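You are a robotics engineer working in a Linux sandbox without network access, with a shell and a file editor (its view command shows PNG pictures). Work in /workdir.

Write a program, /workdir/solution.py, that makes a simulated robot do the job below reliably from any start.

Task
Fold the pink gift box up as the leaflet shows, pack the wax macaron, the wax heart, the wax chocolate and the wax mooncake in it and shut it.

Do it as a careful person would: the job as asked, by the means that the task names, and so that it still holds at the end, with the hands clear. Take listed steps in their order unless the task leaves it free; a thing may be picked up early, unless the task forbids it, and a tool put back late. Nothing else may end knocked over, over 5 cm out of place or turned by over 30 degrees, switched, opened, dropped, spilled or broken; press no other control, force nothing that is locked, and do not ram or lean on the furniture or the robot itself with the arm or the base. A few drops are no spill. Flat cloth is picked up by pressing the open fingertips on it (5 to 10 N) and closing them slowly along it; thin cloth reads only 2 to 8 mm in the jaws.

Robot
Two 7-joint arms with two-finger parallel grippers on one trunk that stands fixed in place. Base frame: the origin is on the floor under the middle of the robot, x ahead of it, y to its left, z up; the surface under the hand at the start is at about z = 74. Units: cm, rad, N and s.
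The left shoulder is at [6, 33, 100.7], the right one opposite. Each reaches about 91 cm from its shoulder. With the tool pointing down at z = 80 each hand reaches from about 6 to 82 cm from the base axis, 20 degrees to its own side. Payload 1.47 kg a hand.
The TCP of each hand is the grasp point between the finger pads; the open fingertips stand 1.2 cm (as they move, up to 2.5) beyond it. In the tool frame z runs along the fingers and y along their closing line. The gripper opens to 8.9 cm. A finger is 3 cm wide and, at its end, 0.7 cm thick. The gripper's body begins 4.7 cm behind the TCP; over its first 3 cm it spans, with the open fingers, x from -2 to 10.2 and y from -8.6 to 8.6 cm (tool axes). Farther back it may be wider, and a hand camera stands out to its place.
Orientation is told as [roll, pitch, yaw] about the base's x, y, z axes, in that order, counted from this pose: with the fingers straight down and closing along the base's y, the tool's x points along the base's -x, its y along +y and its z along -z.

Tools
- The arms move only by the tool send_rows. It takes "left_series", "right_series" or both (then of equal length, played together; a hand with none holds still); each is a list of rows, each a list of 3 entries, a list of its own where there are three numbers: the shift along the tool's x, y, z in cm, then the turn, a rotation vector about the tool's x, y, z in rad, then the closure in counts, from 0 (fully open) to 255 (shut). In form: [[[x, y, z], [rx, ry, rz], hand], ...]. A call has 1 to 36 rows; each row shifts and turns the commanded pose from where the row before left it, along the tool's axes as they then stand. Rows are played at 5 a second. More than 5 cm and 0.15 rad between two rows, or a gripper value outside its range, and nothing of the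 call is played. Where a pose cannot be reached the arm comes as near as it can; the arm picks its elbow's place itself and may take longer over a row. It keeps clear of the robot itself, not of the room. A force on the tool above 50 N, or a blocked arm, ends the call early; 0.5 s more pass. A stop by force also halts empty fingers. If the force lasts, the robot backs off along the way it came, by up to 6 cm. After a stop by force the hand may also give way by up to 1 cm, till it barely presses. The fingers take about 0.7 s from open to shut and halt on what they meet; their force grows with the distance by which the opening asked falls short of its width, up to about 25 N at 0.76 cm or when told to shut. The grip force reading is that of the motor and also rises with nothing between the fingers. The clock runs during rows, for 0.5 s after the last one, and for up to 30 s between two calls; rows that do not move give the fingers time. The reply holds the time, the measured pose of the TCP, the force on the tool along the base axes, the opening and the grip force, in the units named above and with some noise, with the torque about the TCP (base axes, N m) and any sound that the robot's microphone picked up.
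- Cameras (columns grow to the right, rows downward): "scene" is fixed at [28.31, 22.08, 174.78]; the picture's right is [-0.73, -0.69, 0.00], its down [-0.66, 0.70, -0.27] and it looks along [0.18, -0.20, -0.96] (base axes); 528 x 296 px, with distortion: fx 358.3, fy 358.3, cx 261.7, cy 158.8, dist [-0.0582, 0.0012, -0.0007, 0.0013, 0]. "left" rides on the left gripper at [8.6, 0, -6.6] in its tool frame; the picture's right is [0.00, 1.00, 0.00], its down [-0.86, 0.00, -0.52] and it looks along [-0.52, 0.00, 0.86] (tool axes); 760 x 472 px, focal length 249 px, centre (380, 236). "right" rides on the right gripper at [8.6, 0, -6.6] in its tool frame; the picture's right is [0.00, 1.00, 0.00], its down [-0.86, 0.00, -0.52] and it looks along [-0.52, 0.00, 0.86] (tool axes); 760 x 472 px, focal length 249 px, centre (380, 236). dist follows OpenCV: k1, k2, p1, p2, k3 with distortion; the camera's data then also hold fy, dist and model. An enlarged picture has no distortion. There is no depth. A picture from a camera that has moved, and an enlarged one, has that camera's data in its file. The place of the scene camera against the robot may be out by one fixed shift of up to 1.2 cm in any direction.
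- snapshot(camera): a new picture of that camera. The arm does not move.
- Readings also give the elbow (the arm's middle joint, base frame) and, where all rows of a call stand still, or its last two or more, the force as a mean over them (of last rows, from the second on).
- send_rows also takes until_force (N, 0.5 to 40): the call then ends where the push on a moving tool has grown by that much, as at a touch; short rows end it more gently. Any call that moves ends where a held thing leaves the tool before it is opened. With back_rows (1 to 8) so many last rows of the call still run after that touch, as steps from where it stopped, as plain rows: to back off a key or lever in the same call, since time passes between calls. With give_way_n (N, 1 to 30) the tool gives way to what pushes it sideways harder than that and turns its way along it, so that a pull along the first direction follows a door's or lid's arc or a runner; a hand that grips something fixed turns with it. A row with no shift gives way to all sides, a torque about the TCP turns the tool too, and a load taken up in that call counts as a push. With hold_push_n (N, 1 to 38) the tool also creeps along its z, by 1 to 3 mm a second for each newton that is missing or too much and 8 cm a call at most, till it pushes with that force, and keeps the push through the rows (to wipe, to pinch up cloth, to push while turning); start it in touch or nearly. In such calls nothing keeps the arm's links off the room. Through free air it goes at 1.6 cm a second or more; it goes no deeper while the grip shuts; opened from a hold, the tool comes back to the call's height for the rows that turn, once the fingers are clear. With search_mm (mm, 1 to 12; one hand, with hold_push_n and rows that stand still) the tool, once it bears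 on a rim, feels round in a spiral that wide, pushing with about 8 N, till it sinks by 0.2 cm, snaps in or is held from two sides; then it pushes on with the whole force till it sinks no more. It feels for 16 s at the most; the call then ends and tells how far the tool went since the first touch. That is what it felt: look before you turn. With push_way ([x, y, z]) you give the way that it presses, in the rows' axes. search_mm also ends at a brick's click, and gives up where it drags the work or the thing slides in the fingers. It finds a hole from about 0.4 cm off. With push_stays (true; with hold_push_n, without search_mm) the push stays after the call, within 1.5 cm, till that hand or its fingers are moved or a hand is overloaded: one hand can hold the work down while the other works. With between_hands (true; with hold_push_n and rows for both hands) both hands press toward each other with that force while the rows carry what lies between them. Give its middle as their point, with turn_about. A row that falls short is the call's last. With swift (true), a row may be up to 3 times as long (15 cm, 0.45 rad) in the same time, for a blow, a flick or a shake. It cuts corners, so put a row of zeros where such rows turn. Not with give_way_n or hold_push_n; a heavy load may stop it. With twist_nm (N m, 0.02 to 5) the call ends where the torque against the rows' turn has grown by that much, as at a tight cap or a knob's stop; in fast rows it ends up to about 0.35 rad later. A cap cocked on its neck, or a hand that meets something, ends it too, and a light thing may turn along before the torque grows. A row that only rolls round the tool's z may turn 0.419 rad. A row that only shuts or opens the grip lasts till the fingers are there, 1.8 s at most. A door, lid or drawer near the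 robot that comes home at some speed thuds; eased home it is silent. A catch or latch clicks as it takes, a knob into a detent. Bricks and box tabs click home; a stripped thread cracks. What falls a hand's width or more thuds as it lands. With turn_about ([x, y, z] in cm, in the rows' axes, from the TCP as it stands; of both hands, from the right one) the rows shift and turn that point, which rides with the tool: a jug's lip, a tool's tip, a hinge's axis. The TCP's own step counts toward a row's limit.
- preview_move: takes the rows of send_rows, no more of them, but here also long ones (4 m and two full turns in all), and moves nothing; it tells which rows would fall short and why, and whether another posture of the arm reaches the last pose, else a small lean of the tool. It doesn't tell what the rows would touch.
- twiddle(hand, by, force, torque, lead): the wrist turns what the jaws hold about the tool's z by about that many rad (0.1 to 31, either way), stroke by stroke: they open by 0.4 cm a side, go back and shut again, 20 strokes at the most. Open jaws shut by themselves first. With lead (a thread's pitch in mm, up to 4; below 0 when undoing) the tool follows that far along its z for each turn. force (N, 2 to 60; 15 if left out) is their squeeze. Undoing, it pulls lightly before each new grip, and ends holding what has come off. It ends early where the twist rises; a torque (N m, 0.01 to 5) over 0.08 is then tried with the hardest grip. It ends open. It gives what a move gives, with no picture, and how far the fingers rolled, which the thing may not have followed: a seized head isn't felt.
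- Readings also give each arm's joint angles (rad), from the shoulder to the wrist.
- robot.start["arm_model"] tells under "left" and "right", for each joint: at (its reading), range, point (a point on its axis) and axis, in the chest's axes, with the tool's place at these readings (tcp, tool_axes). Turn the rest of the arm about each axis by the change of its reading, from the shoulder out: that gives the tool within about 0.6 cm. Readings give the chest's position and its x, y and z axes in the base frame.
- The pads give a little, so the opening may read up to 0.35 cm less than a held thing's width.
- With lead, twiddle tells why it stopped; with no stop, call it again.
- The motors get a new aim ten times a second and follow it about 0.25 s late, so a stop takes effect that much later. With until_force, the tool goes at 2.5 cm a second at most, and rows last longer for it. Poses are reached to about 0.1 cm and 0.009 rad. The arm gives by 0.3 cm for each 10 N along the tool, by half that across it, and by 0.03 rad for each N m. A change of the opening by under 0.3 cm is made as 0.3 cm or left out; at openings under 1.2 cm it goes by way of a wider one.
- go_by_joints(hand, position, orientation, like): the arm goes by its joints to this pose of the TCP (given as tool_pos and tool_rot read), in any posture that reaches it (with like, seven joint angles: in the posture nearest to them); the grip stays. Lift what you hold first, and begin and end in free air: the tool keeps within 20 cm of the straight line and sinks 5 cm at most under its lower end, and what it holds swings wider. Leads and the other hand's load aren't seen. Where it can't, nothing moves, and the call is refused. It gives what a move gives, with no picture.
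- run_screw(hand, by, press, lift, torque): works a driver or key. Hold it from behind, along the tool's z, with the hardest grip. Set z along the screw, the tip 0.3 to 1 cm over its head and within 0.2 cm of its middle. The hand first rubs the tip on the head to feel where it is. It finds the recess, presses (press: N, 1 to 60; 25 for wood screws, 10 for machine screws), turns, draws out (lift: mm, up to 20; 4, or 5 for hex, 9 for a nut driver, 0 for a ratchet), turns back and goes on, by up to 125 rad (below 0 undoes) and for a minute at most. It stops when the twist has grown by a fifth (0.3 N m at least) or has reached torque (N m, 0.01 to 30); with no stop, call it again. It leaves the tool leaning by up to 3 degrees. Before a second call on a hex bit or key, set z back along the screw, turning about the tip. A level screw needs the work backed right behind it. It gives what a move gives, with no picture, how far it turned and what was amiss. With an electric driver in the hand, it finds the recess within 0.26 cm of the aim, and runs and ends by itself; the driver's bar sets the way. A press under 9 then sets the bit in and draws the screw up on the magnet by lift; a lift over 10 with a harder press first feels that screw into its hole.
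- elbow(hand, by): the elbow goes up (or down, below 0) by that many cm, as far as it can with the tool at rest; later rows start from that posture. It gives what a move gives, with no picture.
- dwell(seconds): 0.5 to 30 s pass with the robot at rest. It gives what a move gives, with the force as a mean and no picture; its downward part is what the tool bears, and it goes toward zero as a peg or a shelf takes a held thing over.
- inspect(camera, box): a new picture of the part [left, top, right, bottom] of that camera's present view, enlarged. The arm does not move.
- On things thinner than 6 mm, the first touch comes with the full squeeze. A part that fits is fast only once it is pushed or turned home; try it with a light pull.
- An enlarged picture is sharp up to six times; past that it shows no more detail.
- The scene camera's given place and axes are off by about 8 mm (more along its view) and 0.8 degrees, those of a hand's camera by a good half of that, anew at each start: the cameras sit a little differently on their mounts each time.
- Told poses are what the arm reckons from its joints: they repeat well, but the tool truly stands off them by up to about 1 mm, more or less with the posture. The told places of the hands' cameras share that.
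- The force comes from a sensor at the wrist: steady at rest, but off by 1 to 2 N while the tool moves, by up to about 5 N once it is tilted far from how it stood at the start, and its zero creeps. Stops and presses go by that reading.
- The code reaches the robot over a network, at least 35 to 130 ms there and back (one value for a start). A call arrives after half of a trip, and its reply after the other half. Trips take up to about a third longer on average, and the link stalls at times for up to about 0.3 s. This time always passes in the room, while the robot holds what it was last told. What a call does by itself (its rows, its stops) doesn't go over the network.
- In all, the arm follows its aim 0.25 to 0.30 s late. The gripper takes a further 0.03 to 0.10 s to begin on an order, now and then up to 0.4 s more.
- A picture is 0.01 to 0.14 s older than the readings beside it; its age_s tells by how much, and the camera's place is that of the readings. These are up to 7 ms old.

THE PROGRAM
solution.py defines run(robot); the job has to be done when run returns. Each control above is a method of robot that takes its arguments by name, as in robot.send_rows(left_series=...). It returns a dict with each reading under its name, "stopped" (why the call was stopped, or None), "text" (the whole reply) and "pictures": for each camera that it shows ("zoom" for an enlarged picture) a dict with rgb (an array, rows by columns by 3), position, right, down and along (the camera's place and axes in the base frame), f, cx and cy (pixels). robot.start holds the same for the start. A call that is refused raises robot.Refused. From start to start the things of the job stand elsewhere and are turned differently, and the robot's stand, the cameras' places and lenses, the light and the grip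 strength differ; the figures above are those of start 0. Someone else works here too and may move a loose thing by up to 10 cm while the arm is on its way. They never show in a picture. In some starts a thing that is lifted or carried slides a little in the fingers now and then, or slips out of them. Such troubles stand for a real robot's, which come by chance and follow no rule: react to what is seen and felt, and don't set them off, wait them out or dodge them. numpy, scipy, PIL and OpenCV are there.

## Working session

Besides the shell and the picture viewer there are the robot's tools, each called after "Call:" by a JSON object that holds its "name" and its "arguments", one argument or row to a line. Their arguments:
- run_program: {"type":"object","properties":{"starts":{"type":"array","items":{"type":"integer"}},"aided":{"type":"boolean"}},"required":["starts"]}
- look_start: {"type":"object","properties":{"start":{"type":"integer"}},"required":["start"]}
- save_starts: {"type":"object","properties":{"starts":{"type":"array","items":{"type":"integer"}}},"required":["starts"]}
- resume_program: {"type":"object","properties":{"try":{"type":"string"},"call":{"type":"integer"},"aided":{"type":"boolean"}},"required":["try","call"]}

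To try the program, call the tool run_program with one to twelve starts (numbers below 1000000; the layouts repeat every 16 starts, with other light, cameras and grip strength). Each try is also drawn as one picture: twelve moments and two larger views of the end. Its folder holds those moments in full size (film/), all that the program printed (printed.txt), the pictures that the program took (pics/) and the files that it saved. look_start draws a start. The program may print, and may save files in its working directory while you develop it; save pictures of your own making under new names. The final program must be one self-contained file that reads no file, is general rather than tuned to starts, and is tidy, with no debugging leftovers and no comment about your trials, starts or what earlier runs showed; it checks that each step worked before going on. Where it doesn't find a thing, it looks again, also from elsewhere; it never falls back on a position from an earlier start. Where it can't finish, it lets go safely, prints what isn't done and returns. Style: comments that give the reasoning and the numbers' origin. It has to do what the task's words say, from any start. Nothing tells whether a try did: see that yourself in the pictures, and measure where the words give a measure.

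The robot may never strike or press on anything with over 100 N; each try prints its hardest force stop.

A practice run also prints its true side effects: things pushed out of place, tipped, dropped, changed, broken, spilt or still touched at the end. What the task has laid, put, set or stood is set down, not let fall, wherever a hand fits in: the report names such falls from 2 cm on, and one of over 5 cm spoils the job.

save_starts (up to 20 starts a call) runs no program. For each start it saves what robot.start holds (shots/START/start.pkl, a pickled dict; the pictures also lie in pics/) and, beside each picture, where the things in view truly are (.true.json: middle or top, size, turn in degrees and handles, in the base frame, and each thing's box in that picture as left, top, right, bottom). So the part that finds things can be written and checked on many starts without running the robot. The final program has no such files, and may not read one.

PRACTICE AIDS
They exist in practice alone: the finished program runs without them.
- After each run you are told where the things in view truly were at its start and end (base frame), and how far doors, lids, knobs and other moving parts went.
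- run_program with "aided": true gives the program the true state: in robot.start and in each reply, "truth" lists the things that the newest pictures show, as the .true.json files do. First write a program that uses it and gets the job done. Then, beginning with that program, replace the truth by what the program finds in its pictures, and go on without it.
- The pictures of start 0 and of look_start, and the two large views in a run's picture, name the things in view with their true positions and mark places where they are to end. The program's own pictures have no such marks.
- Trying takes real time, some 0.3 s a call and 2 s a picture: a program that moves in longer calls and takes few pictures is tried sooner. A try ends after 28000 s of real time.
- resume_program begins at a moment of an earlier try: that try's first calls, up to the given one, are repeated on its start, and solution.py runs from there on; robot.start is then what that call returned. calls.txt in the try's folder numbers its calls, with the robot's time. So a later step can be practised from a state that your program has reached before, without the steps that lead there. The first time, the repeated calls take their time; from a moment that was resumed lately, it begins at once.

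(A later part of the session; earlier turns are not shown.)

```bash
cd /workdir && cat src/g_fold.py src/h_lid.py
```

```text
# ---------------------------------------------------------------------------- folding

# A crease springs back to about 0.6 of the angle at which it has been held for 15 s (to 0.5
# without the wait), so every panel is folded well past where it is to stand.
SETTING_TIME = 15
ENDS = {"far": -1, "near": 1}


class Arc:
    """Points about a crease of the base, in the upright plane through the middle of its panel."""

    def __init__(self, crease, out, length):
        self.crease, self.out, self.length = crease, out, length

    def __call__(self, more, angle, rise=0.0):
        """That much farther from the crease than the panel's edge is, and that much higher."""
        return self.crease + (self.length + more) * self.radial(angle) + rise * Z

    def radial(self, angle):
        return self.out * cos(angle) + Z * sin(angle)


def hold_base(hand):
    """Press the base on the table with the hand leant far away, to leave the other its room."""
    point, lean = (vec(0, -1, 1.1), -33) if hand.side > 0 else (vec(0, 2.5, 1.1), 36)
    axes = leaning(0, lean, -hand.side * Y)
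    hand.travel(point + vec(0, -4 * hand.side, 11), axes)
    hand.press(point, axes, 20)


def lift_edge(bench, hand, arc, camera, push, passes=1):
    """Raise a panel that lies flat, by its cut edge.

    No finger gets under 0.3 cm of card. But a pad that presses on the cut edge, toward the
    crease, carries the edge up by friction. The push is kept up by feel along the arc.
    """
    holder, out = bench.holder, arc.out
    hand.pad = out
    hand.to(arc(0.6, 0, 2.5), leaning(*5 * out[:2], camera), 4.4)
    hand.tare()
    hand.to(arc(0.6, 0, -0.15), step=0.5)
    hand.to(arc(-0.5, 0, -0.15), step=0.25)
    gripping, reached = False, 0
    for _ in range(45):
        tip = hand.tip - arc.crease
        angle = heading((tip @ out, tip[2]))
        radial, force = arc.radial(angle), hand.force
        if (gripping and force @ radial < 1.5) or tip @ radial < arc.length - 1.5:
            break  # the edge has slid off the pad
        reached = angle
        if angle > 40:
            break
        lack = push * (1 if angle < 25 else 0.85) - force @ radial
        if gripping:
            step = min(0.5, arc.length * (0.07 if angle < 20 else 0.1)) * (lack < 2)
        else:  # first take the fingertip's weight off the table
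            step = 0.05 * np.clip(force[2] - 2, -2, 4)
            gripping = lack < 1.2 and force[2] < 4
        shift = arc.radial(angle + 90) * step - radial * np.clip(lack / 13, -0.2, 0.4)
        # The table's friction bears 4 N of the push, and the holding hand the rest.
        borne = -out * max(0, min(push, force @ out + 3) - 4)
        bench.move({hand: [hand.at(hand.goal + shift)], holder: [holder.trimmed(borne)]})

    # Let the panel spring back, then come under its raised edge with the pad's face. Each
    # pass leaves the edge higher, and so gives the next one a safer hold.
    axes, stride = leaning(*12 * out[:2], camera), min(arc.length / 4, 2.2)
    for _ in range(passes):
        away = [arc(0.1, 0.9 * reached, 0.1), arc(0.7, 0.7 * reached, 0.3)]
        bench.move({hand: [*map(hand.at, away), hand.at(arc(0.7, 0, 1), axes), hand.at(arc(0.4, 0, 0.2), axes)],
                    holder: [holder.trimmed()]}, step=0.7)
        touched, reached = False, 27
        for _ in range(30):
            tip, felt = hand.tip - arc.crease, hand.force @ out
            if tip[2] > 0.55 * arc.length - 1.1 or (felt < 0.7 if touched else tip @ out < 0.7 * arc.length):
                break
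            touched |= felt > 2
            inward = np.clip((0.65 * push - felt) / 15 + 0.12 * stride * touched, 0, 0.5 * stride)
            hand.by(0.28 * stride * touched * Z - inward * out)
        if passes > 1:
            bench.wait(SETTING_TIME / 3)


def fold_sides(bench):
    """Leaflet step 2: both sides up."""
    box, hand = bench.box, bench.right
    hold_base(bench.left)
    for end, sign in ENDS.items():
        if box[end + " side"] > 72:
            continue
        hand.pad = np.zeros(3)
        hand.along([vec(0, 12, 12), vec(12 * sign, 3, 10)])
        bench.look([hand])
        arc = Arc(vec(7.65 * sign, 1, 0), sign * X, 3.95)
        if box[end + " side"] < 35:
            lift_edge(bench, hand, arc, Y, 10)
            hand.along([arc(0, 75, -0.8), arc(0, 90, -0.8), arc(0, 60, -0.8), arc(0.3, 35, -0.3),
                        arc(0.3, 20, 3)], step=0.8)
        # An open finger curls under a push on its back, so the rest is done with shut ones,
        # whose middle is 0.55 cm from their back.
        arc.crease = arc.crease + 0.55 * arc.out
        hand.pad = np.zeros(3)
        hand.to(arc(0.3, 20, 3), leaning(0, 0, Y), 0.0)
        # The ears meet the flat walls at 135 degrees; the side follows the finger to about 143.
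        hand.along([arc(0.2, 20)] + [arc(0, angle, -0.7) for angle in range(36, 91, 6)]
                   + [arc(-0.7, angle, 0.15 - 0.15 * cos(angle)) for angle in (100, 112, 123, 135)])
        hand.along([arc(-0.7, angle, 0.28) for angle in (142, 149, 156)], step=0.25)
        bench.wait(SETTING_TIME)
        hand.along([arc(-0.75, angle, 0.2) for angle in (140, 125, 110, 95, 85)]
                   + [arc(-0.35, 75, -0.3), arc(0.65, 60, -0.3), arc(0.65, 60, 4)])
        box[end + " side"], box[end + " back ear"], box[end + " front ear"] = 85, -10, -10


def fold_ears(bench):
    """Leaflet step 3: all four ears in, each swept round by the hand on its own side."""
    box = bench.box
    for hand, wall in ((bench.right, "back"), (bench.left, "front")):
        way = -hand.side
        due = [end for end in ENDS if box[f"{end} {wall} ear"] < 60]
        if not due:
            continue
        hand.travel(vec(0, 13 * way, 12), leaning(0, 0, way * Y))
        hold_base(bench.other(hand))
        for end in due:
            sign = ENDS[end]

            def behind(angle, gap=0.0, height=0.65):
                """Where the shut fingers touch the ear's back, 3.6 cm from its crease."""
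                along = vec(-sign * sin(angle), way * cos(angle), 0)
                back = vec(sign * cos(angle), way * sin(angle), 0)
                bulk = max(abs(back) @ [0.55, 1.55, 0], abs(back) @ [1.25, 0.75, 0])  # pad or rib
                return vec(7.65 * sign, 5.6 * way, height) + 3.6 * along + (bulk + HALF + gap) * back

            hand.to(behind(0, 2.1, 7))
            bench.look([hand])
            hand.along([behind(0, 2.1, 7), behind(0, 2.1)]
                       + [behind(angle) for angle in (*range(0, 91, 10), 100, 114, 128, 142, 156)]
                       + [behind(angle) for angle in np.linspace(156, 55, 8)]
                       + [behind(55, 0.5), behind(55, 0.5, 7), vec(0, 13 * way, 12)])
            box[f"{end} {wall} ear"] = 79
        bench.other(hand).rise(12)


def on_inner_wall(angle, reach):
    """A point on the back of the inner wall, turned that far over the upright front wall."""
    top = min(angle, 90)
    crease = vec(0, -5.9 + 0.7 * sin(top), 4.05 + 0.7 * cos(top))
    return crease + reach * vec(0, sin(angle), cos(angle)) + HALF * vec(0, -cos(angle), sin(angle))


def raise_front(bench):
    """Leaflet step 4: the front wall up."""
    hand, arc = bench.left, Arc(-5.9 * Y, -Y, 8.3)
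    hand.travel(vec(0, -14, 10), leaning(0, 0, -X))
    hold_base(bench.right)
    bench.look([hand])
    # Its three panels buckle upward at 6 N.
    lift_edge(bench, hand, arc, -X, 6.5, passes=2)
    hand.along([arc(0, angle, -1) + 0.25 * min(1, 3 - angle / 30) * Y for angle in range(38, 91, 4)])
    # The same pad starts the two upper creases, which the jaws alone could not.
    hand.to(hand.goal, width=2.8)
    hand.along([on_inner_wall(angle, 2.9) for angle in (10, 20, 30, 40, 50, 60, 45, 30, 15)]
               + [vec(0, -8, 7.3), vec(0, -13.5, 10.3)])
    bench.box["front wall"], bench.box["wall top"] = 47, 17


def roll_front(bench):
    """Leaflet step 5: the front wall rolled over the ears until its tabs click."""
    box, hand = bench.box, bench.left
    hand.travel(vec(0, -12, 12), leaning(0, 0, -Y))
    hold_base(bench.right)
    # Sides that lean out lift the ears' corners into the wall top's way, so set them upright.
    for sign in ENDS.values():
        hand.along([vec(11 * sign, -2, 10), vec(10.5 * sign, -2, 3)])
        hand.to(vec(8.45 * sign, -2, 3), step=0.5)
        hand.along([vec(10.5 * sign, -2, 3), vec(10.5 * sign, -2, 10)], step=1.5)
    hand.to(vec(0, -14, 11), leaning(0, 0, -X))
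    bench.look([hand])
    # The inner finger brings the wall up again. Then the outer one keeps it upright, while
    # the inner one rolls the rest over it.
    arc = Arc(-5.9 * Y, -Y, 7.0)
    hand.pad = Y
    hand.to(arc(2.5, 40, 2), leaning(0, -48, -X), 2.5)
    hand.along([arc(2, 33), arc(0, 40), arc(0, 55), arc(0, 70)])
    hand.to(vec(0, -6, 6.8), width=5.0, step=1)
    for angle in (30, 45, 60, 75, 90, 105, 120, 130, 140):
        point = on_inner_wall(angle, 3)
        jaws = point - vec(0, -6.1, min(2.2, point[2]))
        lean, width = (48, 5.0) if angle <= 60 else (heading(jaws[1:]), norm(jaws))
        hand.to(point, leaning(0, -lean, -X), width)
    # Pushed on its face, the inner wall would jam with its tabs on the base. Pushed on its
    # lower edge, just over the base, it lifts the wall top and carries them to their slots.
    for v, z in ((-2.9, 1.4), (-2.7, 1.0), (-2.7, 0.45), (-3.2, 0.45), (-3.7, 0.45), (-4.2, 0.45),
                 (-4.7, 0.45), (-5.2, 0.45), (-5.6, 0.45)):
        hand.to(vec(0, v, z), leaning(0, 0, -X), v + 6.1)
    hand.pad = np.zeros(3)
    shut = hand.read("width")
    for width in (1.25, 1.6, 2.4):
        hand.to(vec(0, -5.5, 0.45), width=width)
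    if not 0.6 < shut < 1.3 or hand.read("finger_force") > 2.5:
        hand.to(vec(0, -6, 1), width=OPEN)
        raise Trouble("the tabs did not reach their slots")
    hand.by(5.5 * Z)
    box["front wall"] = box["wall top"] = box["inner wall"] = 90
    for end in ENDS:
        box[end + " side"] = box[end + " front ear"] = 89
    press_ridge(bench)


def press_ridge(bench):
    """Press the wall top level, which clicks the tabs home. Level, it is 4.2 cm high."""
    hand, holder = bench.left, bench.holder
    hand.press(vec(0, -5.55, 4.2), leaning(0, 0, -X), 30)
    bench.holder = holder
    height = hand.tip[2]
    hand.by(2 * Z, step=0.4)
    if not 3.8 < height < 4.35:
        raise Trouble("the tabs did not go home")


# ---------------------------------------------------------------------------- the lid

FRONT_FOOT = vec(0, -6.05, 0)  # the tray tips about this edge


def lid_frame(back_wall, lid=0.0, tip=0.0):
    """The lid crease's middle and the lid's axes (u, along it, off its inner face)."""
    crease = vec(0, 5.9, HALF) + turn(X, back_wall) @ vec(0, 3.9, 0)
    return FRONT_FOOT + turn(X, tip) @ (crease - FRONT_FOOT), turn(X, tip + back_wall + lid)


def pinch_front(bench):
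    """Hold the tray by its double front wall, which is 1 cm thick."""
    hand = bench.left
    hand.travel(vec(0, -5.5, 12), leaning(0, 0, -X), 3.0)
    bench.look([hand])
    hand.along([vec(0, -5.5, 6), vec(0, -5.5, 1.8)])
    if not 0.6 < hand.grip(0.0) < 1.4:
        raise Trouble("the front wall is not in the jaws")


def raise_back_wall(bench):
    """Leaflet step 6: the back wall up, with the lid.

    A push on the lid's far edge only bends the lid's own crease. So the tray is tipped until
    the lid stands in the air, and the other hand takes it by its faces and turns it.
    """
    left, right = bench.hands
    most = 35

    def tray(tip):
        place = FRONT_FOOT + turn(X, tip) @ (vec(0, -5.5, 1.8) - FRONT_FOOT)
        return left.at(place, turn(X, tip) @ leaning(0, 0, -X))

    def on_lid(angle, tip, along=8.8, width=None):
        crease, axes = lid_frame(angle, 0, tip)
        return right.at(crease + along * axes[:, 1], axes @ aim(-Y, -X), width)

    start = max(bench.box["back wall"], 0)
    most = max(most - start, 0)
    right.travel(vec(2, 20, 24), leaning(0, 0, -X))
    pinch_front(bench)
    right.swing(on_lid(start, most, 17, 5.0))
    left.go(*map(tray, np.linspace(0, most, 8)))
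    right.go(on_lid(start, most))
    if not 0.1 < right.grip(0.0) < 0.7:
        raise Trouble("the lid is not in the jaws")
    angles = np.linspace(start, 90, 19)
    tips = np.maximum(most - 0.78 * (angles - start), 0)
    bench.move({left: list(map(tray, tips)), right: list(map(on_lid, angles, tips))})
    bench.wait(SETTING_TIME)
    right.go(*[on_lid(angle, 0) for angle in range(85, 54, -5)])
    right.grip(4.0)
    right.go(on_lid(53, 0, 17))
    bench.box["back wall"] = 46
    left.grip(3.0)


def fold_wing(bench, sign):
    """Roll a wing up between the pads, then sweep it on and squeeze it against the lid."""
    hand, rest = bench.right, bench.box["back wall"]
    held = rest + 11  # the lid is lifted off its rest, so that it follows the hand without play

    def on_wing(angle, back_wall, along=7.6, width=None):
        crease, axes = lid_frame(back_wall)
        out = vec(sign * cos(angle), 0, sin(angle))
        fingers = -cos(10) * Y - sin(10) * out
        point = vec(7.25 * sign, 7.6, 0) + 2.3 * out - fingers * (along - 7.6)
        return hand.at(crease + axes @ point, axes @ aim(fingers, -sign * out), width)

    def astride(back_wall, inset, slant, width, along=7.6):
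        """One pad's edge under the lid, `inset` from the wing's crease; the other over it."""
        crease, axes = lid_frame(back_wall)
        across = vec(sign * sin(slant), 0, cos(slant))
        aside = vec(sign * cos(slant), 0, -sin(slant))
        point = vec(sign * (7.25 - inset), along, -HALF) + across * width / 2 + 1.4 * aside
        return hand.at(crease + axes @ point, axes @ aim(-Y, -sign * aside), width)

    def sweep(angle):
        """The upper pad on the wing's back, 2.2 cm from its crease."""
        jaws = 2.2 * level(angle) + HALF * level(angle - 90) + vec(1.7, HALF, 0)
        return astride(held, 1.7, 90 - heading(jaws), norm(jaws))

    name = "near wing" if sign > 0 else "far wing"
    if bench.box[name] < 45:
        start = max(bench.box[name], 0)
        hand.swing(on_wing(start, rest, 17, 5.5))
        hand.go(on_wing(start, rest))
        if not 0.1 < hand.grip(0.0) < 0.7:
            raise Trouble("the wing is not in the jaws")
        hand.go(*[on_wing(angle, held) for angle in np.linspace(start, 116, 15)])
        bench.wait(SETTING_TIME)
        hand.go(*[on_wing(angle, held) for angle in (100, 90, 80, 70)], on_wing(70, rest + 3))
        hand.grip(3.0)
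        hand.go(on_wing(70, rest + 3, 15))
        hand.go(astride(rest - 8, 1.7, 50, 7.0, 15.5))
    else:
        hand.swing(astride(rest - 8, 1.7, 50, 7.0, 17))
    hand.go(astride(rest - 8, 1.7, 50, 7.0), astride(held, 1.7, 50, 7.0))
    for angles in ((55, 70, 85, 85), (100, 115, 130, 130)):
        hand.go(*map(sweep, angles), step=0.7)
    hand.go(astride(held, 2.2, 0, 2.1), astride(held, 3.7, 0, 2.1), step=0.5)
    hand.go(*[astride(held, 3.7, 0, width) for width in (1.6, 1.25, 1.25)])  # to 165 degrees
    bench.wait(SETTING_TIME)
    hand.go(astride(held, 3.5, 0, 2.0), astride(held, 3, 0, 3.0), astride(held, 2.5, 0, 4.5),
            astride(rest - 3, 2.5, 0, 6.0), astride(rest - 3, 2.5, 0, 6.0, 16))
    bench.box[name] = 97


def fold_flap(bench):
    """Crease the flap only part of the way: its spring against the front wall keeps the lid shut."""
    hand, rest = bench.right, bench.box["back wall"]
    low, top, start = rest - 7, 70, max(bench.box["flap"], 0)

    def on_flap(angle, back_wall, along=0.55, width=None):
        crease, axes = lid_frame(back_wall)
        flap = axes @ turn(X, angle)
        return hand.at(crease + 10.85 * axes[:, 1] + along * flap[:, 1], flap @ aim(-Y, -X), width)

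    hand.swing(on_flap(start, rest, 6, 6.0))
    hand.go(on_flap(start, rest))
    if not 0.1 < hand.grip(0.0) < 0.7:
        raise Trouble("the flap is not in the jaws")
    hand.go(*map(on_flap, np.linspace(start, top, 11), np.linspace(rest, low, 11)))
    bench.wait(SETTING_TIME)
    hand.go(*[on_flap(angle, low + 2) for angle in (60, 52, 44)])
    hand.grip(4.0)
    hand.go(on_flap(44, low + 2, 8))
    bench.box["flap"], bench.box["back wall"] = 38, rest - 5


def fold_lid_edges(bench):
    """Leaflet step 7: the lid's two wings and its flap in."""
    bench.right.travel(vec(2, 22, 24), leaning(0, 0, -X))
    pinch_front(bench)
    bench.left.by(-0.5 * Z)  # about 8 N on the table, against the other hand's twisting
    for end in ("near", "far"):
        if bench.box[end + " wing"] < 86:
            fold_wing(bench, ENDS[end])
    if bench.box["flap"] < 25:
        fold_flap(bench)
    bench.left.by(0.5 * Z)
    bench.left.grip(3.0)


def shut_lid(bench):
    """Leaflet step 8: the lid down, with its flap tucked inside the front wall."""
    left, right = bench.hands
    box, behind = bench.box, leaning(0, 35, -X)

    def on_lid(back_wall, lid, along, gap):
        crease, axes = lid_frame(back_wall, lid)
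        return crease + axes @ vec(-1, along, -HALF - gap)

    left.travel(vec(1, -10, 12), leaning(0, -20, -Y))
    left.press(vec(1, -6.3, 4.1), leaning(0, -20, -Y), 15)
    right.rise(22)
    right.travel(vec(-1, 28, 18), behind)
    # The fingers' back raises the lid by its end, and then their tip brings it over.
    right.along([vec(-1, 24, 6)]
                + [on_lid(angle, 0, 10.85, 0) + vec(0, 0.2, -1) for angle in range(25, 91, 5)]
                + [on_lid(90, angle, 9.5 - angle / 16, 0.4) for angle in range(10, 51, 4)])
    # Opened, one finger lies on the lid and the other behind the back wall. So this hand
    # alone keeps the lid down and bears the push on the flap, and the other is free.
    right.pad = -Y
    right.go(*[right.at(on_lid(90, 50, along, -0.12), width=width)
               for along, width in ((5, 0.0), (4, 0.0), (4, 1.5), (4, 3.0), (4, 4.4), (4, 4.4))])
    bench.holder = None
    left.along([left.goal + vec(0, -0.3, 1.2), vec(1, -11, 7)])
    right.along([on_lid(90, angle, 3.9, -0.12) - shove * Y
                 for angle, shove in ((55, 0), (60, 0), (65, 0.2), (67, 0.4))])
    box["x"], box["y"] = box.to_world(-0.45 * Y)[:2]  # the box now bears on the rear finger
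    wanted = right.goal

    def step(edge, lean=0):
        """Move the thin edge of the left fingers, while the right ones are kept where wanted."""
        axes = leaning(0, -lean, -Y)
        hold = right.goal + np.clip(wanted - right.tip, -0.3, 0.3) * [0, 0.8, 0.8]
        bench.move({left: [left.at(edge + 1.55 * axes[:, 0], axes)], right: [right.at(hold)]})

    step(vec(1, -8.85, 5.8))
    hinge = on_lid(90, 66, 10.85, -HALF) * [0, 1, 1] + vec(1, 0.05, 0)
    for angle in (15, 28, 40, 52, 62, 72, 80):
        edge = hinge - 3.15 * vec(0, cos(angle), sin(angle)) - 1.6 * Z
        edge[2] = max(edge[2], 4.55)  # just over the wall top
        step(edge)
    # The flap's tip is now inside the wall. Lower it in, while the finger leans out of the way.
    for lean in (5, 9, 13, 16, 18):
        wanted = wanted + vec(0, -0.04, -0.17)
        step(edge - 0.008 * lean * Y, lean)
        step(edge - 0.008 * lean * Y, lean)
    left.by(vec(0, -3, 0.5))
    for _ in range(5):
        wanted[2] = max(wanted[2] - 0.25, 4.0)
        step(vec(1, -8, 5.5), 18)
    right.by(vec(0, 1.5, 3))
    box["back wall"], box["lid"], box["flap"] = 87, 93, 86
    # Gripping and pushing have tilted the wall top a little; press it level again.
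    right.rise(12)
    bench.step_aside(right)
    left.to(vec(0, -5.6, 8), leaning(0, 0, -X))
    bench.look([left])
    press_ridge(bench)
```

```bash
cd /workdir && cat src/i_job.py dev/dbg.py dev/rs.py dev/_rs.py dev/mk.sh dev/sl.sh dev/t3.py dev/t4.py dev/vis.py
```

```text
# ---------------------------------------------------------------------------- the job

# The floor plan of the flat blank with the fingers that work round it.
FOLDING_ROOM = np.array([(u, v, 0) for u, v in mirrored(
    [(3, -17.8), (8.3, -15.3), (12.6, -10.8), (14.6, -4), (14.6, 5), (12.6, 10), (11.3, 20), (6.4, 24.8)])])
# Two rows that keep 0.6 cm or more from where the wings and the flap come down.
SLOTS = {"macaron": vec(-3.2, 2.7, 0), "heart": vec(3.2, 2.7, 0),
         "chocolate": vec(-3.0, -2.0, 0), "mooncake": vec(3.2, -1.9, 0)}


def choose_places(bench):
    """Where the box is to stand for the sides, for the front wall and for the lid."""
    table, options = bench.table, []
    for x, y in product(np.arange(44, 56, 0.25), (1.5, 0, -2, -4)):
        place, inset = Box(x, y, 180), x - table.edge
        # The near side is lifted from the table or from beyond its edge, but not from the
        # edge itself; and the base's middle has to be well on the table.
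        cost = 20 * max(5 - inset, 0) + 20 * max(min(inset - 9.6, 14.2 - inset), 0)
        cost += 10 * max(bench.right.stretch(place.to_world(vec(-15, 1, 0))) - REACH, 0)
        room = table.covered(place.to_world(np.vstack([FOLDING_ROOM, [(-17.5, -6, 0), (-17.5, 8, 0)]])))
        cost += 0.3 * np.sum(room * (table.clutter > 1.5))
        cost += 3 * sum(table.read(room, sweet.outline).any() for sweet in bench.sweets.values())
        cost += (y < 0) + (inset < 9) + 0.03 * abs(x - 50)
        options.append((cost, x, y))
    _, x, y = min(options)
    firm = max(x, table.edge + 9.3)  # the whole tray on the table, to bear the press on its wall
    # Farther to the right, the arm that reaches round the lid would come near the room's wall.
    return Box(x, y, 180), Box(firm, y, 180), Box(firm, max(y, 1), 180)


def lid_room(bench, place):
    """Where no sweet may lie once the lid is up, since the left hand then packs them all."""
    points = bench.table.points
    u, v = np.moveaxis((points - place.origin[:2]) @ place.axes[:2, :2], -1, 0)
    beyond_reach = np.linalg.norm(points - bench.left.shoulder[:2], axis=2) > REACH + 4.5
    return (v > 0) | ((abs(u) < 14.6) & (v > -7.8)) | ((abs(u) < 1.2) & (v > -16)) | beyond_reach


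def clear_for_folding(bench, place):
    bench.settle(place, bench.table.covered(place.to_world(FOLDING_ROOM)) > 0)


def clear_for_lid(bench, place):
    if bench.box["back wall"] < 15:  # a raised one is in the way of the fingers that slide the box
        bench.settle(place, lid_room(bench, place))


def pack(bench):
    for name, slot in SLOTS.items():
        if not is_packed(bench, name):
            bench.carry(name, slot=slot)


def is_packed(bench, name):
    """Within the wings and the flap, as last seen."""
    sweet = bench.sweets[name]
    u, v, _ = bench.box.from_world(vec(*sweet.centre, TABLE))
    return abs(u) < 4.6 and -2.9 < v < 4.0


def each(creases, top):
    """Scans of single creases over all the angles at which they may stand."""
    return [((crease,), [(angle,) for angle in range(-10, top, 8)]) for crease in creases]


def at_least(creases, angle):
    return lambda bench: min(bench.box[crease] for crease in creases) > angle


SIDES, WINGS = [end + " side" for end in ENDS], [end + " wing" for end in ENDS]
EARS = [f"{end} {wall} ear" for end in ENDS for wall in ("back", "front")]
# Panels that hang together are scanned together, over the shapes that they may be left in.
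FRONT_SCAN = (("front wall", "wall top", "inner wall"),
              [(angle, 0, 0) for angle in range(0, 31, 6)]
              + [(angle, 18, 2) for angle in range(36, 70, 6)]
              + [(angle, 35, 65) for angle in range(40, 80, 6)] + [(90, 90, 90)] * 2)
LID_SCAN = (("back wall", "lid", "flap"),
            [(np.interp(angle, [0, 40, 93], [42, 60, 87]), angle,
              np.interp(angle, [0, 60, 93], [38, 50, 86])) for angle in (*range(0, 91, 6), 93, 93)])

# Each step: its words, what is cleared first and for which of the box's places, the work,
# the creases to measure afterwards, and the check on what the pictures then show.
Step = namedtuple("Step", "words clear place work scans done")
STEPS = [
    Step("fold the sides up", clear_for_folding, 0, fold_sides, each(SIDES, 100),
         at_least(SIDES, 72)),
    Step("fold the ears in", clear_for_folding, 1, fold_ears, each(SIDES + EARS, 100),
         at_least(EARS, 60)),
    Step("raise the front wall", clear_for_folding, 1, raise_front, [FRONT_SCAN],
         at_least(["front wall"], 35)),
    Step("roll it over", clear_for_folding, 1, roll_front, [FRONT_SCAN],
         at_least(["front wall"], 82)),
    Step("raise the back wall", clear_for_lid, 2, raise_back_wall, each(["back wall"], 70),
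         at_least(["back wall"], 33)),
    Step("fold the wings and the flap in", None, None, fold_lid_edges,
         each(["back wall"], 70) + each(WINGS + ["flap"], 120),
         lambda bench: at_least(WINGS, 86)(bench) and bench.box["flap"] > 25),
    Step("pack the sweets", None, None, pack, (),
         lambda bench: all(is_packed(bench, name) for name in SLOTS)),
    Step("shut the lid", None, None, shut_lid, [LID_SCAN],
         lambda bench: abs(bench.box["back wall"] + bench.box["lid"] - 180) < 6),
]


def let_go(bench):
    """Set down what is carried, loosen the jaws and draw both hands back along their fingers."""
    if bench.carrier and bench.carrier.read("width") > 2:
        bench.lower_load()
    bench.carrier = None
    if bench.holder:
        bench.holder.rise(bench.holder.goal[2] + 2.5)
    for hand in bench.hands:
        if hand.read("width") > 0.1:
            hand.grip(min(hand.read("width") + 1.5, OPEN))
    for hand in bench.hands:
        if hand.goal[2] < 16:
            hand.by(-6 * hand.pose[1][:, 2] @ bench.box.axes, step=1.5)


def do(bench, step, places):
    """Do a step until the pictures show that it has worked."""
    for _ in range(4):
        try:
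            if step.clear:
                step.clear(bench, places[step.place])
            step.work(bench)
            worked = True
        except Trouble as trouble:
            print("Trying again, since", trouble)
            let_go(bench)
            worked = False
        bench.stand_by(step.scans)
        if worked and step.done(bench):
            return
    raise Trouble("it did not work in four tries")


def run(robot):
    bench, due = Bench(robot), list(STEPS)
    try:
        bench.survey()
        places = choose_places(bench)
        clear_for_folding(bench, places[0])
        bench.calibrate()
        while due:
            do(bench, due[0], places)
            due.pop(0)
        print("The box is folded, packed and shut.")
    except Trouble as trouble:
        print(f"Stopped, since {trouble}. Not done: {'; '.join(step.words for step in due)}.")
        with suppress(Trouble):
            let_go(bench)
    for hand in bench.hands:
        with suppress(Trouble):
            bench.step_aside(hand)


# ======================= debugging (not part of the final program)
import json as _json, sys as _sys, time as _time, pickle as _pickle, traceback as _tb
np.set_printoptions(precision=2, suppress=True, linewidth=220)
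_TH = {}; _LF = open('log.txt', 'w'); _N = [0]
_MAP = {n: 'pink gift box ' + n.replace('near', 'right').replace('far', 'left').replace('wing', 'lid wing').replace('flap', 'lid flap') for n in NAMES[1:]}
def _ab(n): return ''.join(w[0] for w in n.split()) if ' ' in n else n[:3]
def _log(*a): print(*a, file=_LF, flush=True)
def _say(*a): print(*a); _log('##', *a)
def _where():
    f = _sys._getframe(2); out = []
    while f:
        if f.f_code.co_name not in ('call', 'move', 'go', 'to', 'by', 'along', '_call', '<lambda>', 'run', 'work', '_run', '<module>', '_w', '_look', 'do'): out.append('%s:%d' % (f.f_code.co_name, f.f_lineno))
        if f.f_code.co_name in ('run', '_run'): break
        f = f.f_back
    return '<'.join(out[:2])
class _Proxy:
    def __init__(s, r): s.r = r; s.start = r.start; s.Refused = r.Refused; s.bench = None
    def __getattr__(s, k):
        f = getattr(s.r, k)
        def _w(**a):
            try: r = f(**a)
            except s.r.Refused as e: _say('REFUSED', k, _where(), e); raise
            _N[0] += 1; fresh = {}
            for t in r.get('truth') or []: _TH[t['name']] = t; fresh[t['name']] = t
            extra = [l[:170] for l in r['text'].split('\n') if not l.startswith(('left_', 'right_', 'clock', 'chest', 'left joints', 'right joints', 'taken', 'stops so', 'hardest')) and 'as much as was asked' not in l]
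            b = s.bench
            if 'clock' in r and b:
                old = b.reading; b.reading = r; x = _TH.get('pink gift box')
                _log(_N[0], '%.0f' % r['clock'], _where(), k[:4], *['| %s %s F%s w%.2f' % (h.name[0], h.tip, h.force.round(1), h.read('width')) for h in b.hands],
                     '|', x and (x['centre'][:2], x['yaw'], x['tilt']), ' '.join('%s%d' % (_ab(n), round(fresh[m]['now'])) for n, m in _MAP.items() if m in fresh and abs(fresh[m]['now']) > 1.5), *extra)
                b.reading = old
            else: _log(_N[0], _where(), k, a.get('camera'))
            if [l for l in extra if 'click' not in l]: print('  !', _N[0], _where(), *extra)
            return r
        return _w
_look0 = Bench.look; _LOOKS = []
def _look(self, hands, scans=()):
    before = dict(self.box.state); n0 = _N[0]
    try: P = _look0(self, hands, scans)
    finally:
        _LOOKS.append(dict(n=n0, hands=[h.name for h in hands], before=before, after=dict(self.box.state), scans=scans, where=_where(), cams={h.name: (h.camera.grey, h.camera.mount.copy()) for h in self.hands}, truth={k: dict(v) for k, v in _TH.items() if 'gift' in k or 'wax' in k}))
        _pickle.dump(_LOOKS, open('looks.pkl', 'wb'))
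    b = self.box; x = _TH.get('pink gift box'); f = _say if scans else _log
    f('look', _N[0], _where(), 's%.2f' % b.support(P), vec(b['x'], b['y'], wrap(b['yaw'] - 180)), 'err' if x else '', vec(b['x'] - x['centre'][0], b['y'] - x['centre'][1], wrap(b['yaw'] - x['yaw'])) if x else '',
      ' '.join('%s%d%s' % (_ab(n), round(b[n]), '/%d' % round(_TH[_MAP[n]]['now']) if _MAP[n] in _TH else '') for c, _ in scans for n in c))
    if scans or len(hands) == 2:
        self_state = dict(box=dict(b.state), cams=[(h.camera.grey, h.camera.mount) for h in self.hands], sweets={k: s.outline for k, s in self.sweets.items()}, n=_N[0], edge=self.table.edge, clutter=np.float16(self.table.clutter))
        _pickle.dump(self_state, open('state_%03d.pkl' % _N[0], 'wb'))
    return P
Bench.look = _look
def _wrap(cls, name, fmt):
    f0 = getattr(cls, name) if isinstance(cls, type) else globals()[name]
    def _w(*a, **k):
        r = f0(*a, **k); fmt(r, *a, **k); return r
    setattr(cls, name, _w) if isinstance(cls, type) else globals().__setitem__(name, _w)
def _sw(self): return ' '.join('%s%s%s' % (k[:3], s.centre.round(1), (s.centre - _TH['wax ' + k]['centre'][:2]).round(1) if 'wax ' + k in _TH else '') for k, s in self.sweets.items())
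_wrap(Bench, 'survey', lambda r, s: _say('survey edge', s.table.edge, vec(s.box['x'], s.box['y'], s.box['yaw']), _sw(s)))
_wrap(Bench, 'calibrate', lambda r, s: _log('cal', [h.camera.mount for h in s.hands]))
_wrap(None, 'choose_places', lambda r, s: _say('places', [(p['x'], p['y']) for p in r] and [(float(p['x']), float(p['y'])) for p in r]))
_wrap(Bench, 'plan_grasp', lambda g, s, h, sw, spot, put: _say('plan', _N[0], h.name, sw.name, sw.centre.round(1), '->', spot.round(1), 'pick %d put %d lean %d' % (g.pick, g.put, np.degrees(np.arcsin(g.leant[0, 2])))))
_wrap(Bench, 'carry', lambda r, s, *a, **k: _log('carried', _sw(s)))
_wrap(Bench, 'seek', lambda r, s, n: _say('seek', _N[0], n))
_init0 = Bench.__init__
def _init(self, robot): _init0(self, robot); robot.bench = self
Bench.__init__ = _init
def _restore(bench, st):
    bench.box.state.update(st['box']); bench.sweets = {k: Sweet(k, np.array(o)) for k, o in st['sweets'].items()}
    for h, (g, m) in zip(bench.hands, st['cams']): h.camera.grey = np.float32(g); h.camera.mount[:] = m
    t = bench.table = Table.__new__(Table); t.points = t.CORNER + t.CELL * np.moveaxis(np.indices(t.SHAPE), 0, -1); t.edge = st['edge']; t.on_top = t.points[..., 0] > t.edge + 1; t.clutter = np.float32(st['clutter'])
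def _resume(robot, blob, first, last=99, pre=None):
    import base64, zlib
    bench = Bench(robot); _restore(bench, _pickle.loads(zlib.decompress(base64.b64decode(blob))))
    _N[0] = _BASE
    for h in bench.hands:
        if h.pose[2] < 0.1: h.pose = *h.pose[:2], 0.0
    places = choose_places(bench) if _PLACES is None else [Box(x, y, 180) for x, y in _PLACES]
    if pre: pre(bench)
    try:
        for step in STEPS[first:last + 1]: do(bench, step, places)
    except Trouble as t: _say('STOPPED', t); let_go(bench)
    return bench
def _true(bench, hand):
    bench.picture(hand); x = _TH['pink gift box']; b = bench.box
    b['x'], b['y'], b['yaw'] = x['centre'][0], x['centre'][1], x['yaw']
    for n, m in _MAP.items():
        if m in _TH: b[n] = _TH[m]['now']
def _bench(robot, n):
    import base64, zlib
    bench = Bench(robot); _restore(bench, _pickle.loads(zlib.decompress(base64.b64decode(_BLOB)))); _N[0] = n
    return bench
_run0 = run
def run(robot):
    t = _time.time(); p = _Proxy(robot)
    try: globals().get('_test', _run0)(p)
    except Exception: _say(_tb.format_exc()[-900:])
    _say('end calls', _N[0], 'clock', p.bench.reading['clock'], 'real %.0f' % (_time.time() - t))
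#!/usr/bin/env python3
"""rs.py RUN CALL FIRST [LAST] [extra.py]: build a solution that resumes from the state pickled at that call"""
import sys,glob,zlib,base64,re,os,ast
run,call,first=int(sys.argv[1]),int(sys.argv[2]),int(sys.argv[3]); last=int(sys.argv[4]) if len(sys.argv)>4 else 99
d=glob.glob('/workdir/runs/%03d_*'%run)[0]
blob=base64.b64encode(zlib.compress(open(d+'/state_%03d.pkl'%call,'rb').read())).decode()
m=re.search(r'places (\[.*\])',open(d+'/log.txt').read())
extra=open(sys.argv[5]).read() if len(sys.argv)>5 else '_pre = None\n'
open('/workdir/dev/_rs.py','w').write('\n_BASE=%d; _PLACES=%s\n_BLOB=%r\ndef _test(robot):\n    _log("## places", _PLACES); _resume(robot,_BLOB,%d,%d,_pre)\n'%(call,m[1] if m else None,blob,first,last)+extra)
os.system('sh /workdir/dev/mk.sh dev/dbg.py dev/_rs.py'); print(os.path.basename(d),call)

_BASE=213; _PLACES=[(52.0, 0.0), (52.0, 0.0), (52.0, 1.0)]
_BLOB='eJztnQlsHNUZx8c4TmyaEGIKCZDAUkoTjhhUQliaZT172N61FRPSUEDExUdsHHBs46MmgqRDgdC0bhvIcjVBcUsjlaBGClVaKKQeRAlXQCqQUBCFpYWGqxIiQi0qEp33fTPe2cPr3fU6M7P7/33a9X4zb2be8fd7M++9mVGm3bO/QiI2RBYNl7b23BQRP47t6OvpHnANtXR1RYZP6h5c17u+6tq2nr72qnWDXQNrW/r6WtZHhqf3t7V0tfRFtkaGyyiM9nfNwPredrHkmA53ZPOP74ysjCxqKB0u8UQaGxvrv9KgrwZpINIaKH9isLO14806ObJJCzdcLo7nGujpjXRO75wZKJ9356svVTxynr722LXd3e19HCdef8nN5b/76aojo7y+orWl7QZeXSfpDJd2rV1jcqd1dLX0mvyK7vaWPlf/2jXt+i7P3n/W1iX939UPyauH1nZfZ9pmFi2kg2k/9O32SV/e9Z+fG9sdR0E4D2NhPnxyx5HK04ww5R3xR276/cF5d62KW5tw4Jkdyce9eJvywguPfE/falZHisMuvufhpvIDK/UgJTfpi1unXT3vlPvCxuL1+uLb912w6NkD7+p5Wrq+ZUhfoV7U+8Bnqzs4/ODwtLaWdf2RpsiizmnDM6/ta2/r6e4f6BtsG9DKvnPG8IzuNSySrZEG6Y5IoKQ1wlIoaSi9I9JZocljSUwenbOSxbE5MHPOoycEyp45LfDextMDEW1RZ21nSOyts97Y13TNmbk5cMHnQ6uH1p/5bLVywhPPXr/zjeqyrqXXLQi8Nera01euXvPm6LJ9q049VH9o9F35jwef3/1ctdjbpkjy/kTcVmhHXvOT2YEX/1wZWLz3uAmOXHr8fz3r3toz2lO5ZelT/z5Q7T9jz9aNc3aOPrSy/2HPHXtHPwwP1+1d+Ez1jlfbH765Uh3lI7dr/ztD7e0D/fTfNmNdS1uLVmopIjS/4ZhN4kB+tYREEHXd2yBrf9XXNy0Vf6ULd5Dv+kYt+a7S7eTL/7vgIvKvvIt8Rf7XEgrf20d+86c3kx99o4n8kdUh9vedzuujhy+k7VZK5EuuF8mXNqr1FK5qJ/muOSPkj1RvJ189cgr50sED5De/8m6Y/i6YRftXVr/N/q455Df/5WXy5c+XkC8feYx9H8dP/dZD5Kt/OsThO+4nX7rmZEqf+uI28pVDyzk/XL/l/c//JfnNJ77O25eedTHFe+cyjm/Fr8hvXnkj+er3nyRf3r+F4/8K++qXj7P/2R94+6sWcH7VrOftT/kO58+Nq9hv4PyN3vcFl8fcn3H4DY8ulUXZD5d1av+aAymKeq5R1L1c1M0nK5fTpqPXL6RdLewjX6p+gPxo+fXsX7mffOmL2eS7Nq84h7bbVsbbL1twLhf1AvLVby4+j8Lf30h+9O7KKgr3YBPvb2Aj+fJla8lXrniGfNcVGzj8gqrzKbxvCx9vbiP58md7ef+Vq8mPrh7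l/b1UTX5z1UH2H3uN9qfe+hHH77Z7F5O/+xM+3qXnku86fORyLvKKs2m73eyrOx5fRMt//SmHv9ZHvuR9n/fXPML589UbvP7EFeQ3n/M8b3+ZxOtv+Q37x5cv5KKpaOvsaevpahloT1E8M6l4KuLbtdQVlyqONvhgiFKx5Wmf8KXDQySk5s2vk6807SZfuf8j8qNDu3j9vKf8tL13GwuzbDntL/omC1N9+2r2H1xCvnzidva7Z/M/5t90/4wf0fHVr3N8lFV+8qNlt7A/K8zxu/VUOp70zyby5eUf+FTKjfJ1PT3dbS03pMqMSsqMH272u1irricOr6C8/3inl2If+Tv50XXvXCr8kdvfJ1+JzifftX8Gl83HTR7yr5pLviy5yY9+rZq11vPJMlr/Hmt9JPAx+yc9wOHPn03hR07exVrZcDH5zac+yVo7tp98dffLXNbh6XT85jPf5vC/+ID86N2vcvh//JXi79q1h/13bqym/Z99K2v906fJb773Et7fnP3kq81zeP32H5Avj3xO6XXNP6GacnNwuKQ70nBweFr7muuMFp9yLurXW+AZbV2DAwPtfSly+7nl55Xo2vv2BNrzq69xiQAAAAAAAAAAAAAAAAAAAAAAAAAAAAAAAAAAAAAAAAAAAAAAAAAAAAAAAAAAAAAAAAAAAAAAAAAAAAAAAAAAAAAAAAAAAAAAAAAAAAAAAAAAAAAAAAAAAAAAAAAAAAAAAABsjE/yax/D0ofMJBQAQSmgm3/MAilD+uMMgHTUKEFdW6LOkjXzSu6UIblOSxcCAB0lqOtK1EFCMV7Jk0ZXMq0fLwQobLIpda6vjLoona6Mugq6KgS4NuFPogVM38lLAnr7Zm7lUu3fWAtdFQs1MVNMvxSTx2vMfryNtXMBUztmJlFXQjPQVWFTq2jG32ZLXhK/RqKP9q0ra6wu85u0YxCvOeiqCFDqhEkh4yO+DTOWpjJJM0NZSkxZ4+vKD10VE0oo2eQUy4zlsmasNalOrpfrJf6ExRroCowRlsP8Mcz8O95TQ6quLKEo3eKWUw03WV2Jjwf9Vw4nnI2pIUNF2ndY0cysK25FRfuotZC56Sr+mhE4ltQt3kTGdZP2retK0XXF7SOpCroqbkLxxufu8efv45vQENdWen2V1F9uOp+HroqJukSjVmzs18SmXRMmjv+l0xVrZryeUeiqQFBqJm/pdTWmrOQ+rGSgqwJBlHsqE1oYb9044ZP727l/S+9B1S2trigsdFUoBFIaz5JKnDeV3uLGB81jQfHjQuPWV/EhAEiF11z7cQ2YMKodT/q1AMRwJ9V55t/xJNZ+AKTDZzJZN1+KOTVyggEwEZ4kmzgcAAAAAAAAAAAAAAD2xWt1BEChQWPUmN8O8oZSS988pwGArFGCCSPLNGJovtvVooiBqSKQ0VyC4DjPsMoEWTuCV/s29hF7OpFmY3O1QMFAJcrz0eU0wYyZx/4cn6pnzAiV9VlW7Hn1Gcw84gxdFQyaqvwmXY13RWZWVfJTPjIhNheZjyHqKzcZZjEUIqwr35iuUpay6Tlpyfc2Z4Yvxb3ycs6xBnbHuB/Ll05XaZ8dk8kRpJz1CJyKoSuZnpKQutxj84qz04f5PkI+pwLFQmy+cLqngPoTVJWZrkT76hbbae0onhpTfGRy/14uTxSS4/SYjSJBsZGNLmS9byF2TzTqK5APPHod5UZ9BfKMoSXccQMAAAAAAAAAAAAAAAAAAAAAAAAAAAAAAAAAAAAAAAAAAAAAAAAAAAAAAAA2RmnMn1mdFmAP8qkp6AoYQFdgKoCuwFSgKcENXYF8g/oKTA3QFZgqoCuQb1BfgfyTX1VBV1ag57v+1lolaHV8BNCVM0nKefG+WqGqWnoXZSbvzj268YOubEaGOV/Db0LWfrGyrIbfzgxdWUae8p00Rbpq1Oot63WF8/ajSH7zOs6CpKyg7tnhPdtuTQ15q7GsTow9EPkwhRpKle9BftOyfcqBYuE2DLrKDE7r0dVO2nwP0Pu7baQrQf5yyeqU5BtT2oJUepYraDxd8fu77VkOPAo9GYVZnYJJoP3H07W65RrJWVcm1dvnHZFGfCaZPmci3jYsznzTqEq0MbF2xm6mxT+uLrXP+93HYuSZTI1ldSpywiNUJWorucFqfeSsKv0t3GPL7HBFSMSrI1dtWZ2KnPByGyjXq87VlS9OVY1KndWZapCnFDoRL7WBYcW5uvKxmZaErM5UE3mYOWp1EnJC1mqrOjms1mdSglZrKGWsvKQr2bQsbHWmErLxowh15dZKpEYKKRnoKqHsbGOarmTN4nq3rc5WPuOLXZkWoa78Uq3QlZRBK2hTXXlEvGymK3E15BZxYrcIdRVQapWQGs7kajCfY/R51ZWYP+CxVUnIWs7KWg3v0X5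Pun/G6sTkgEdLtaYrKYOzK9vqyq2lwhN/fmx1thIe/a9btIjFpyupTgrLDtdVYp+2fXrcJZHHgcmdQVidgByQpRpxNahkpisbjTXH5bqYNRDfB2mbHnfCrYTNcSsGXSna1WBmvQz2tFhS4pbaYG5fApOo662Oeg74FeplsFodk8/zhOW26XEfYxLzsKyOeg5ouhJXg1arY7LaSlwi26NnNAE1VCTjg3ovQ2ZXg3Y9v3JaWRRSWsbBowSVWjWU2dWgs8zqrB0HWQ4VTFrGh8YGJYe3gg4qC59UJ3mzV5bV0c4aH3R1VBEjA6IXN6RkpS2ro501NOYsQ1dHiyCN7oh+3Lpsai2ro501+piz1RooGl0JAtqnVrtaqpMyVpbVUc4SMW5V6/xeBueWhVJXOGkxQWODag7XJ04w65/+MTFKrZSRsqyOZ5bINJehIGsrRTwBxP7UZKYsq6OZJQXcy+CU0sjsrk2rY5klxlwGyxVQtLrS77CbSFlWRzNLfFJNLr2/TjGrszcDvHSHWlASz+9ydkpi0Mz27PrnnGVWZ3AGiD5SoaxA+vvNrY5mVri11EBX1uOhefBplWV1FLPCW8i9DI4qDTfdqebn+84dnRKBVwlm1nviVLM6g7PCYzrXcnZKvKKXweqyn1Jd2WuO+0R49BYxqCTdF2Z11LLCrxT01aAzetwT4HsOA4nKsjpaWVHwunJYeTCxcy1npsNNM9stL3noKgXiXCtOWVZHKAs8NLPd8pKHrlLCZ/E+B6aj4K8GHVYeibj5XMtx6Sj4q0GHlUcq9HMtR6VDLvzaylHlMR58ruUc/Kn63wrNrM7kPOGcfjgec7a83KdcV3Z6qkwxUBRXg/TkSnA08dj3Gf95VlZBcM90/UdkINI6WPV/kXOTYA=='
def _test(robot):
    _log("## places", _PLACES); _resume(robot,_BLOB,3,99,_pre)
_pre = None
#!/bin/sh
# mk.sh            -> final program;  mk.sh dev/dbg.py [test.py] -> with logging
cd /workdir; cat src/[a-z]_*.py "$@" > solution.py; python3 -m py_compile solution.py; python3 -m pyflakes solution.py 2>/dev/null
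#!/bin/sh
# sl.sh RUN FROM TO [hand l|r|b] : compact log
f=$(ls -d /workdir/runs/$(printf %03d $1)_*)/log.txt
python3 - "$f" $2 $3 ${4:-b} "${5:-}" <<'P'
import sys,re
f,a,b,h,keep=sys.argv[1],int(sys.argv[2]),int(sys.argv[3]),sys.argv[4],sys.argv[5].split(',') if sys.argv[5] else None
n=0
for l in open(f):
    m=re.match(r'(\d+) ',l)
    if m: n=int(m[1])
    if not a<=n<=b or 'snapshot' in l: continue
    p=l.rstrip().split(' | ')
    if len(p)>=4:
        head=p[0].split(); t=p[3]
        t=re.sub(r'\(\[(.*?), (.*?)\], (.*?), (.*?)\)',r'(\1 \2 \3 t\4)',t)
        if keep: t=re.sub(r' ([a-z]+)(-?\d+)(?= |$)',lambda m:m[0] if m[1] in keep else '',t)
        sq=lambda s:re.sub(r'\s+',' ',s).replace('[ ','[').replace(' ]',']')
        print(head[0],head[2].split('<')[0],*([sq(p[1])] if h in'lb' else []),*([sq(p[2])] if h in 'rb' else []),t[:200])
    else: print(l.rstrip()[:230])
P
from t1 import *
import json
def draw(b,p,f,reach=.3):
    im=np.clip(cv2.imread(f)*1.25,0,255).astype(np.uint8); m=b.edges(p,reach)
    q=p.project(b.points(m['panel'],m['flat'],m['face']))
    for x,ok in zip(q,m['found']): cv2.circle(im,tuple(np.round(x).astype(int).tolist()),2,(0,255,0) if ok else (255,0,0),-1)
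    cv2.putText(im,f.split('/')[-1][:-4],(4,16),0,.55,(0,0,255),2); return im
def grid(ims,cols=3,sc=.7):
    ims=[cv2.resize(i,None,fx=sc,fy=sc,interpolation=cv2.INTER_AREA) for i in ims]
    while len(ims)%cols: ims.append(ims[0]*0)
    cv2.imwrite('/workdir/view/a.png',np.vstack([np.hstack(ims[i:i+cols]) for i in range(0,len(ims),cols)]))
if __name__=='__main__':
    cams={'left':Camera(),'right':Camera()}
    P=[Picture(load(f'/workdir/shots/2/pics/000_{h}.png'),cams[h]) for h in cams]
    b=Box(48.9,-6.1,177); print(b.fit(P,cameras=cams.values()),b.fit(P,cameras=cams.values()),b['x'],b['y'],b['yaw'],[c.mount for c in cams.values()])
    def T(f,xy,ang,free,d=8):
        b=Box(*xy); b['x']+=.3; b['y']-=.3
        for k,v in ang.items():
            for n in NAMES:
                if n==k or (n.endswith(k) and k in('side','front ear','back ear','wing')): b[n]=v+(d if n in free and n!='lid' else 0)*(.4 if n=='back wall' else 1)
        p=Picture(load(f),cams[f.split('_')[-1][:-4]]); t=time.time()
        s=b.fit([p],free); print(f[14:],'%.2f'%s,vec(b['x'],b['y'],b['yaw'])-xy,{k:round(b[k],1) for k in free},'%.2f'%(time.time()-t)); return draw(b,p,f)
    R='/workdir/runs/'; ims=[]
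    tray={'side':89,'front ear':89.5,'back ear':80,'front wall':89.5,'wall top':88,'inner wall':92}
    f28=sorted(glob.glob(R+'028_start2/pics/*.png')); print([f.split('/')[-1][:-4] for f in f28])
    ims.append(T(R+'056_start2/pics/349_right.png',(52.9,1.4,180),tray|{'back wall':40.2,'wing':97.5,'flap':38.5},['back wall','lid','flap','near wing','far wing']))
    ims.append(T(R+'061_start2/pics/356_left.png',(52.9,1.4,180),tray|{'back wall':40.2,'wing':97.5,'flap':38.5},['back wall','lid','near wing','far wing','near back ear','far back ear']))
    ims.append(T(sorted(glob.glob(R+'062_start2/pics/*left.png'))[-1],(53,2.4,181),tray|{'back wall':86.8,'lid':93.6,'wing':97.5,'flap':85},['back wall','lid']))
    ims.append(T(sorted(glob.glob(R+'052_start2/pics/*right.png'))[-1],(52.9,1.4,180),tray|{'back wall':46},['back wall','lid']))
    ims.append(T(sorted(glob.glob(R+'060_start2/pics/*left.png'))[-1],(52.5,-4.6,183),tray,['near back ear','far back ear']))
    for f in [f for f in f28 if '000_' not in f][-5:-1]:
        ims.append(T(f,(52.9,-4.2,180),{'side':83,'front ear':79,'back ear':79},[n for n in NAMES if 'side' in n or 'ear' in n.split()]))
    grid(ims)
from t1 import *
ims=[]
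for d in sorted(glob.glob('/workdir/runs/%s_*'%(sys.argv[1] if len(sys.argv)>1 else '063'))):
    n=int(d.split('start')[1]); th=things(n); cams,P=pics(d); P=P[:4]
    b=Box(55,0,180); b.search(P,16,48); b.fit(P,reach=1.5); b.fit(P,cameras=cams.values()); b.fit(P,cameras=cams.values(),reach=.4)
    S={}; out=[]
    for k in SIZES:
        t=th['wax '+k]; s=find_sweet(k,P)
        out.append('   -   ' if s is None else '%s m%.1f'%(s.centre-t['centre'][:2],s.misfit))
        if s: S[k]=s
    t0=time.time(); T=Table(P,b,S.values()); H=T.heights(b,S.values()); print(n,T.edge,*out,'%.1f'%(time.time()-t0))
    ims.append(cv2.applyColorMap(np.uint8(np.sqrt(H[::-1,::-1]/26)*255),cv2.COLORMAP_TURBO))
    print('    pin',H[T.read(np.arange(H.size).reshape(H.shape),np.array([T.edge+9,0]))//300-6:,:][:12,215:].max(),'nut',H[T.read(np.arange(H.size).reshape(H.shape),np.array([T.edge+19,0]))//300-6:,:][:12,225:255].max())
while len(ims)%4: ims.append(ims[0]*0)
cv2.imwrite('/workdir/view/a.png',np.vstack([np.hstack(ims[i:i+4]) for i in range(0,len(ims),4)]))
import cv2, json, numpy as np, glob, sys
def load(f):
    c=json.load(open(f.replace('.png','.json'))); c={k:(np.array(v) if isinstance(v,list) else v) for k,v in c.items()}; c['rgb']=cv2.imread(f)[:,:,::-1]; return c
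def proj(c,P):
    d=np.asarray(P,float)-c['position']; z=d@c['along']
    return np.stack([c['cx']+c['f']*(d@c['right'])/z,c['cy']+c['f']*(d@c['down'])/z],-1)
def ortho(c,o,eu,ev,ur,vr,s):
    U,V=np.meshgrid(np.arange(ur[0],ur[1],1/s),np.arange(vr[0],vr[1],1/s))
    q=proj(c,np.array(o)+U[...,None]*eu+V[...,None]*ev).astype(np.float32)
    return cv2.remap(np.ascontiguousarray(c['rgb']),q[...,0],q[...,1],cv2.INTER_CUBIC)
def sheet(fs,out,cols=3,sc=1.0,flip=False,gain=1.0):
    ims=[]
    for f in fs:
        im=cv2.imread(f)
        if flip and 'scene' not in f: im=im[::-1,::-1]
        im=cv2.resize(im,(int(760*sc),int(472*sc)),interpolation=cv2.INTER_AREA); im=np.clip(im*gain,0,255).astype(np.uint8)
        cv2.putText(im,f.split('/')[-1][:-4],(4,16),0,0.55,(0,0,255),2); ims.append(im)
    while len(ims)%cols: ims.append(ims[0]*0)
    cv2.imwrite(out,np.vstack([np.hstack(ims[i:i+cols]) for i in range(0,len(ims),cols)]))
if __name__=='__main__':
    d=sorted(glob.glob('/workdir/runs/%03d_*'%int(sys.argv[1])))[0]
    pat=sys.argv[2] if len(sys.argv)>2 else '*'
    fs=[f for p in pat.split(',') for f in sorted(glob.glob(d+'/pics/'+p+'.png')) if '/000_' not in f]
    fs=sorted(set(fs))
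    cols=int(sys.argv[3]) if len(sys.argv)>3 else 3
    sheet(fs,'/workdir/view/a.png',cols,float(sys.argv[4]) if len(sys.argv)>4 else 0.7,gain=1.25)
```

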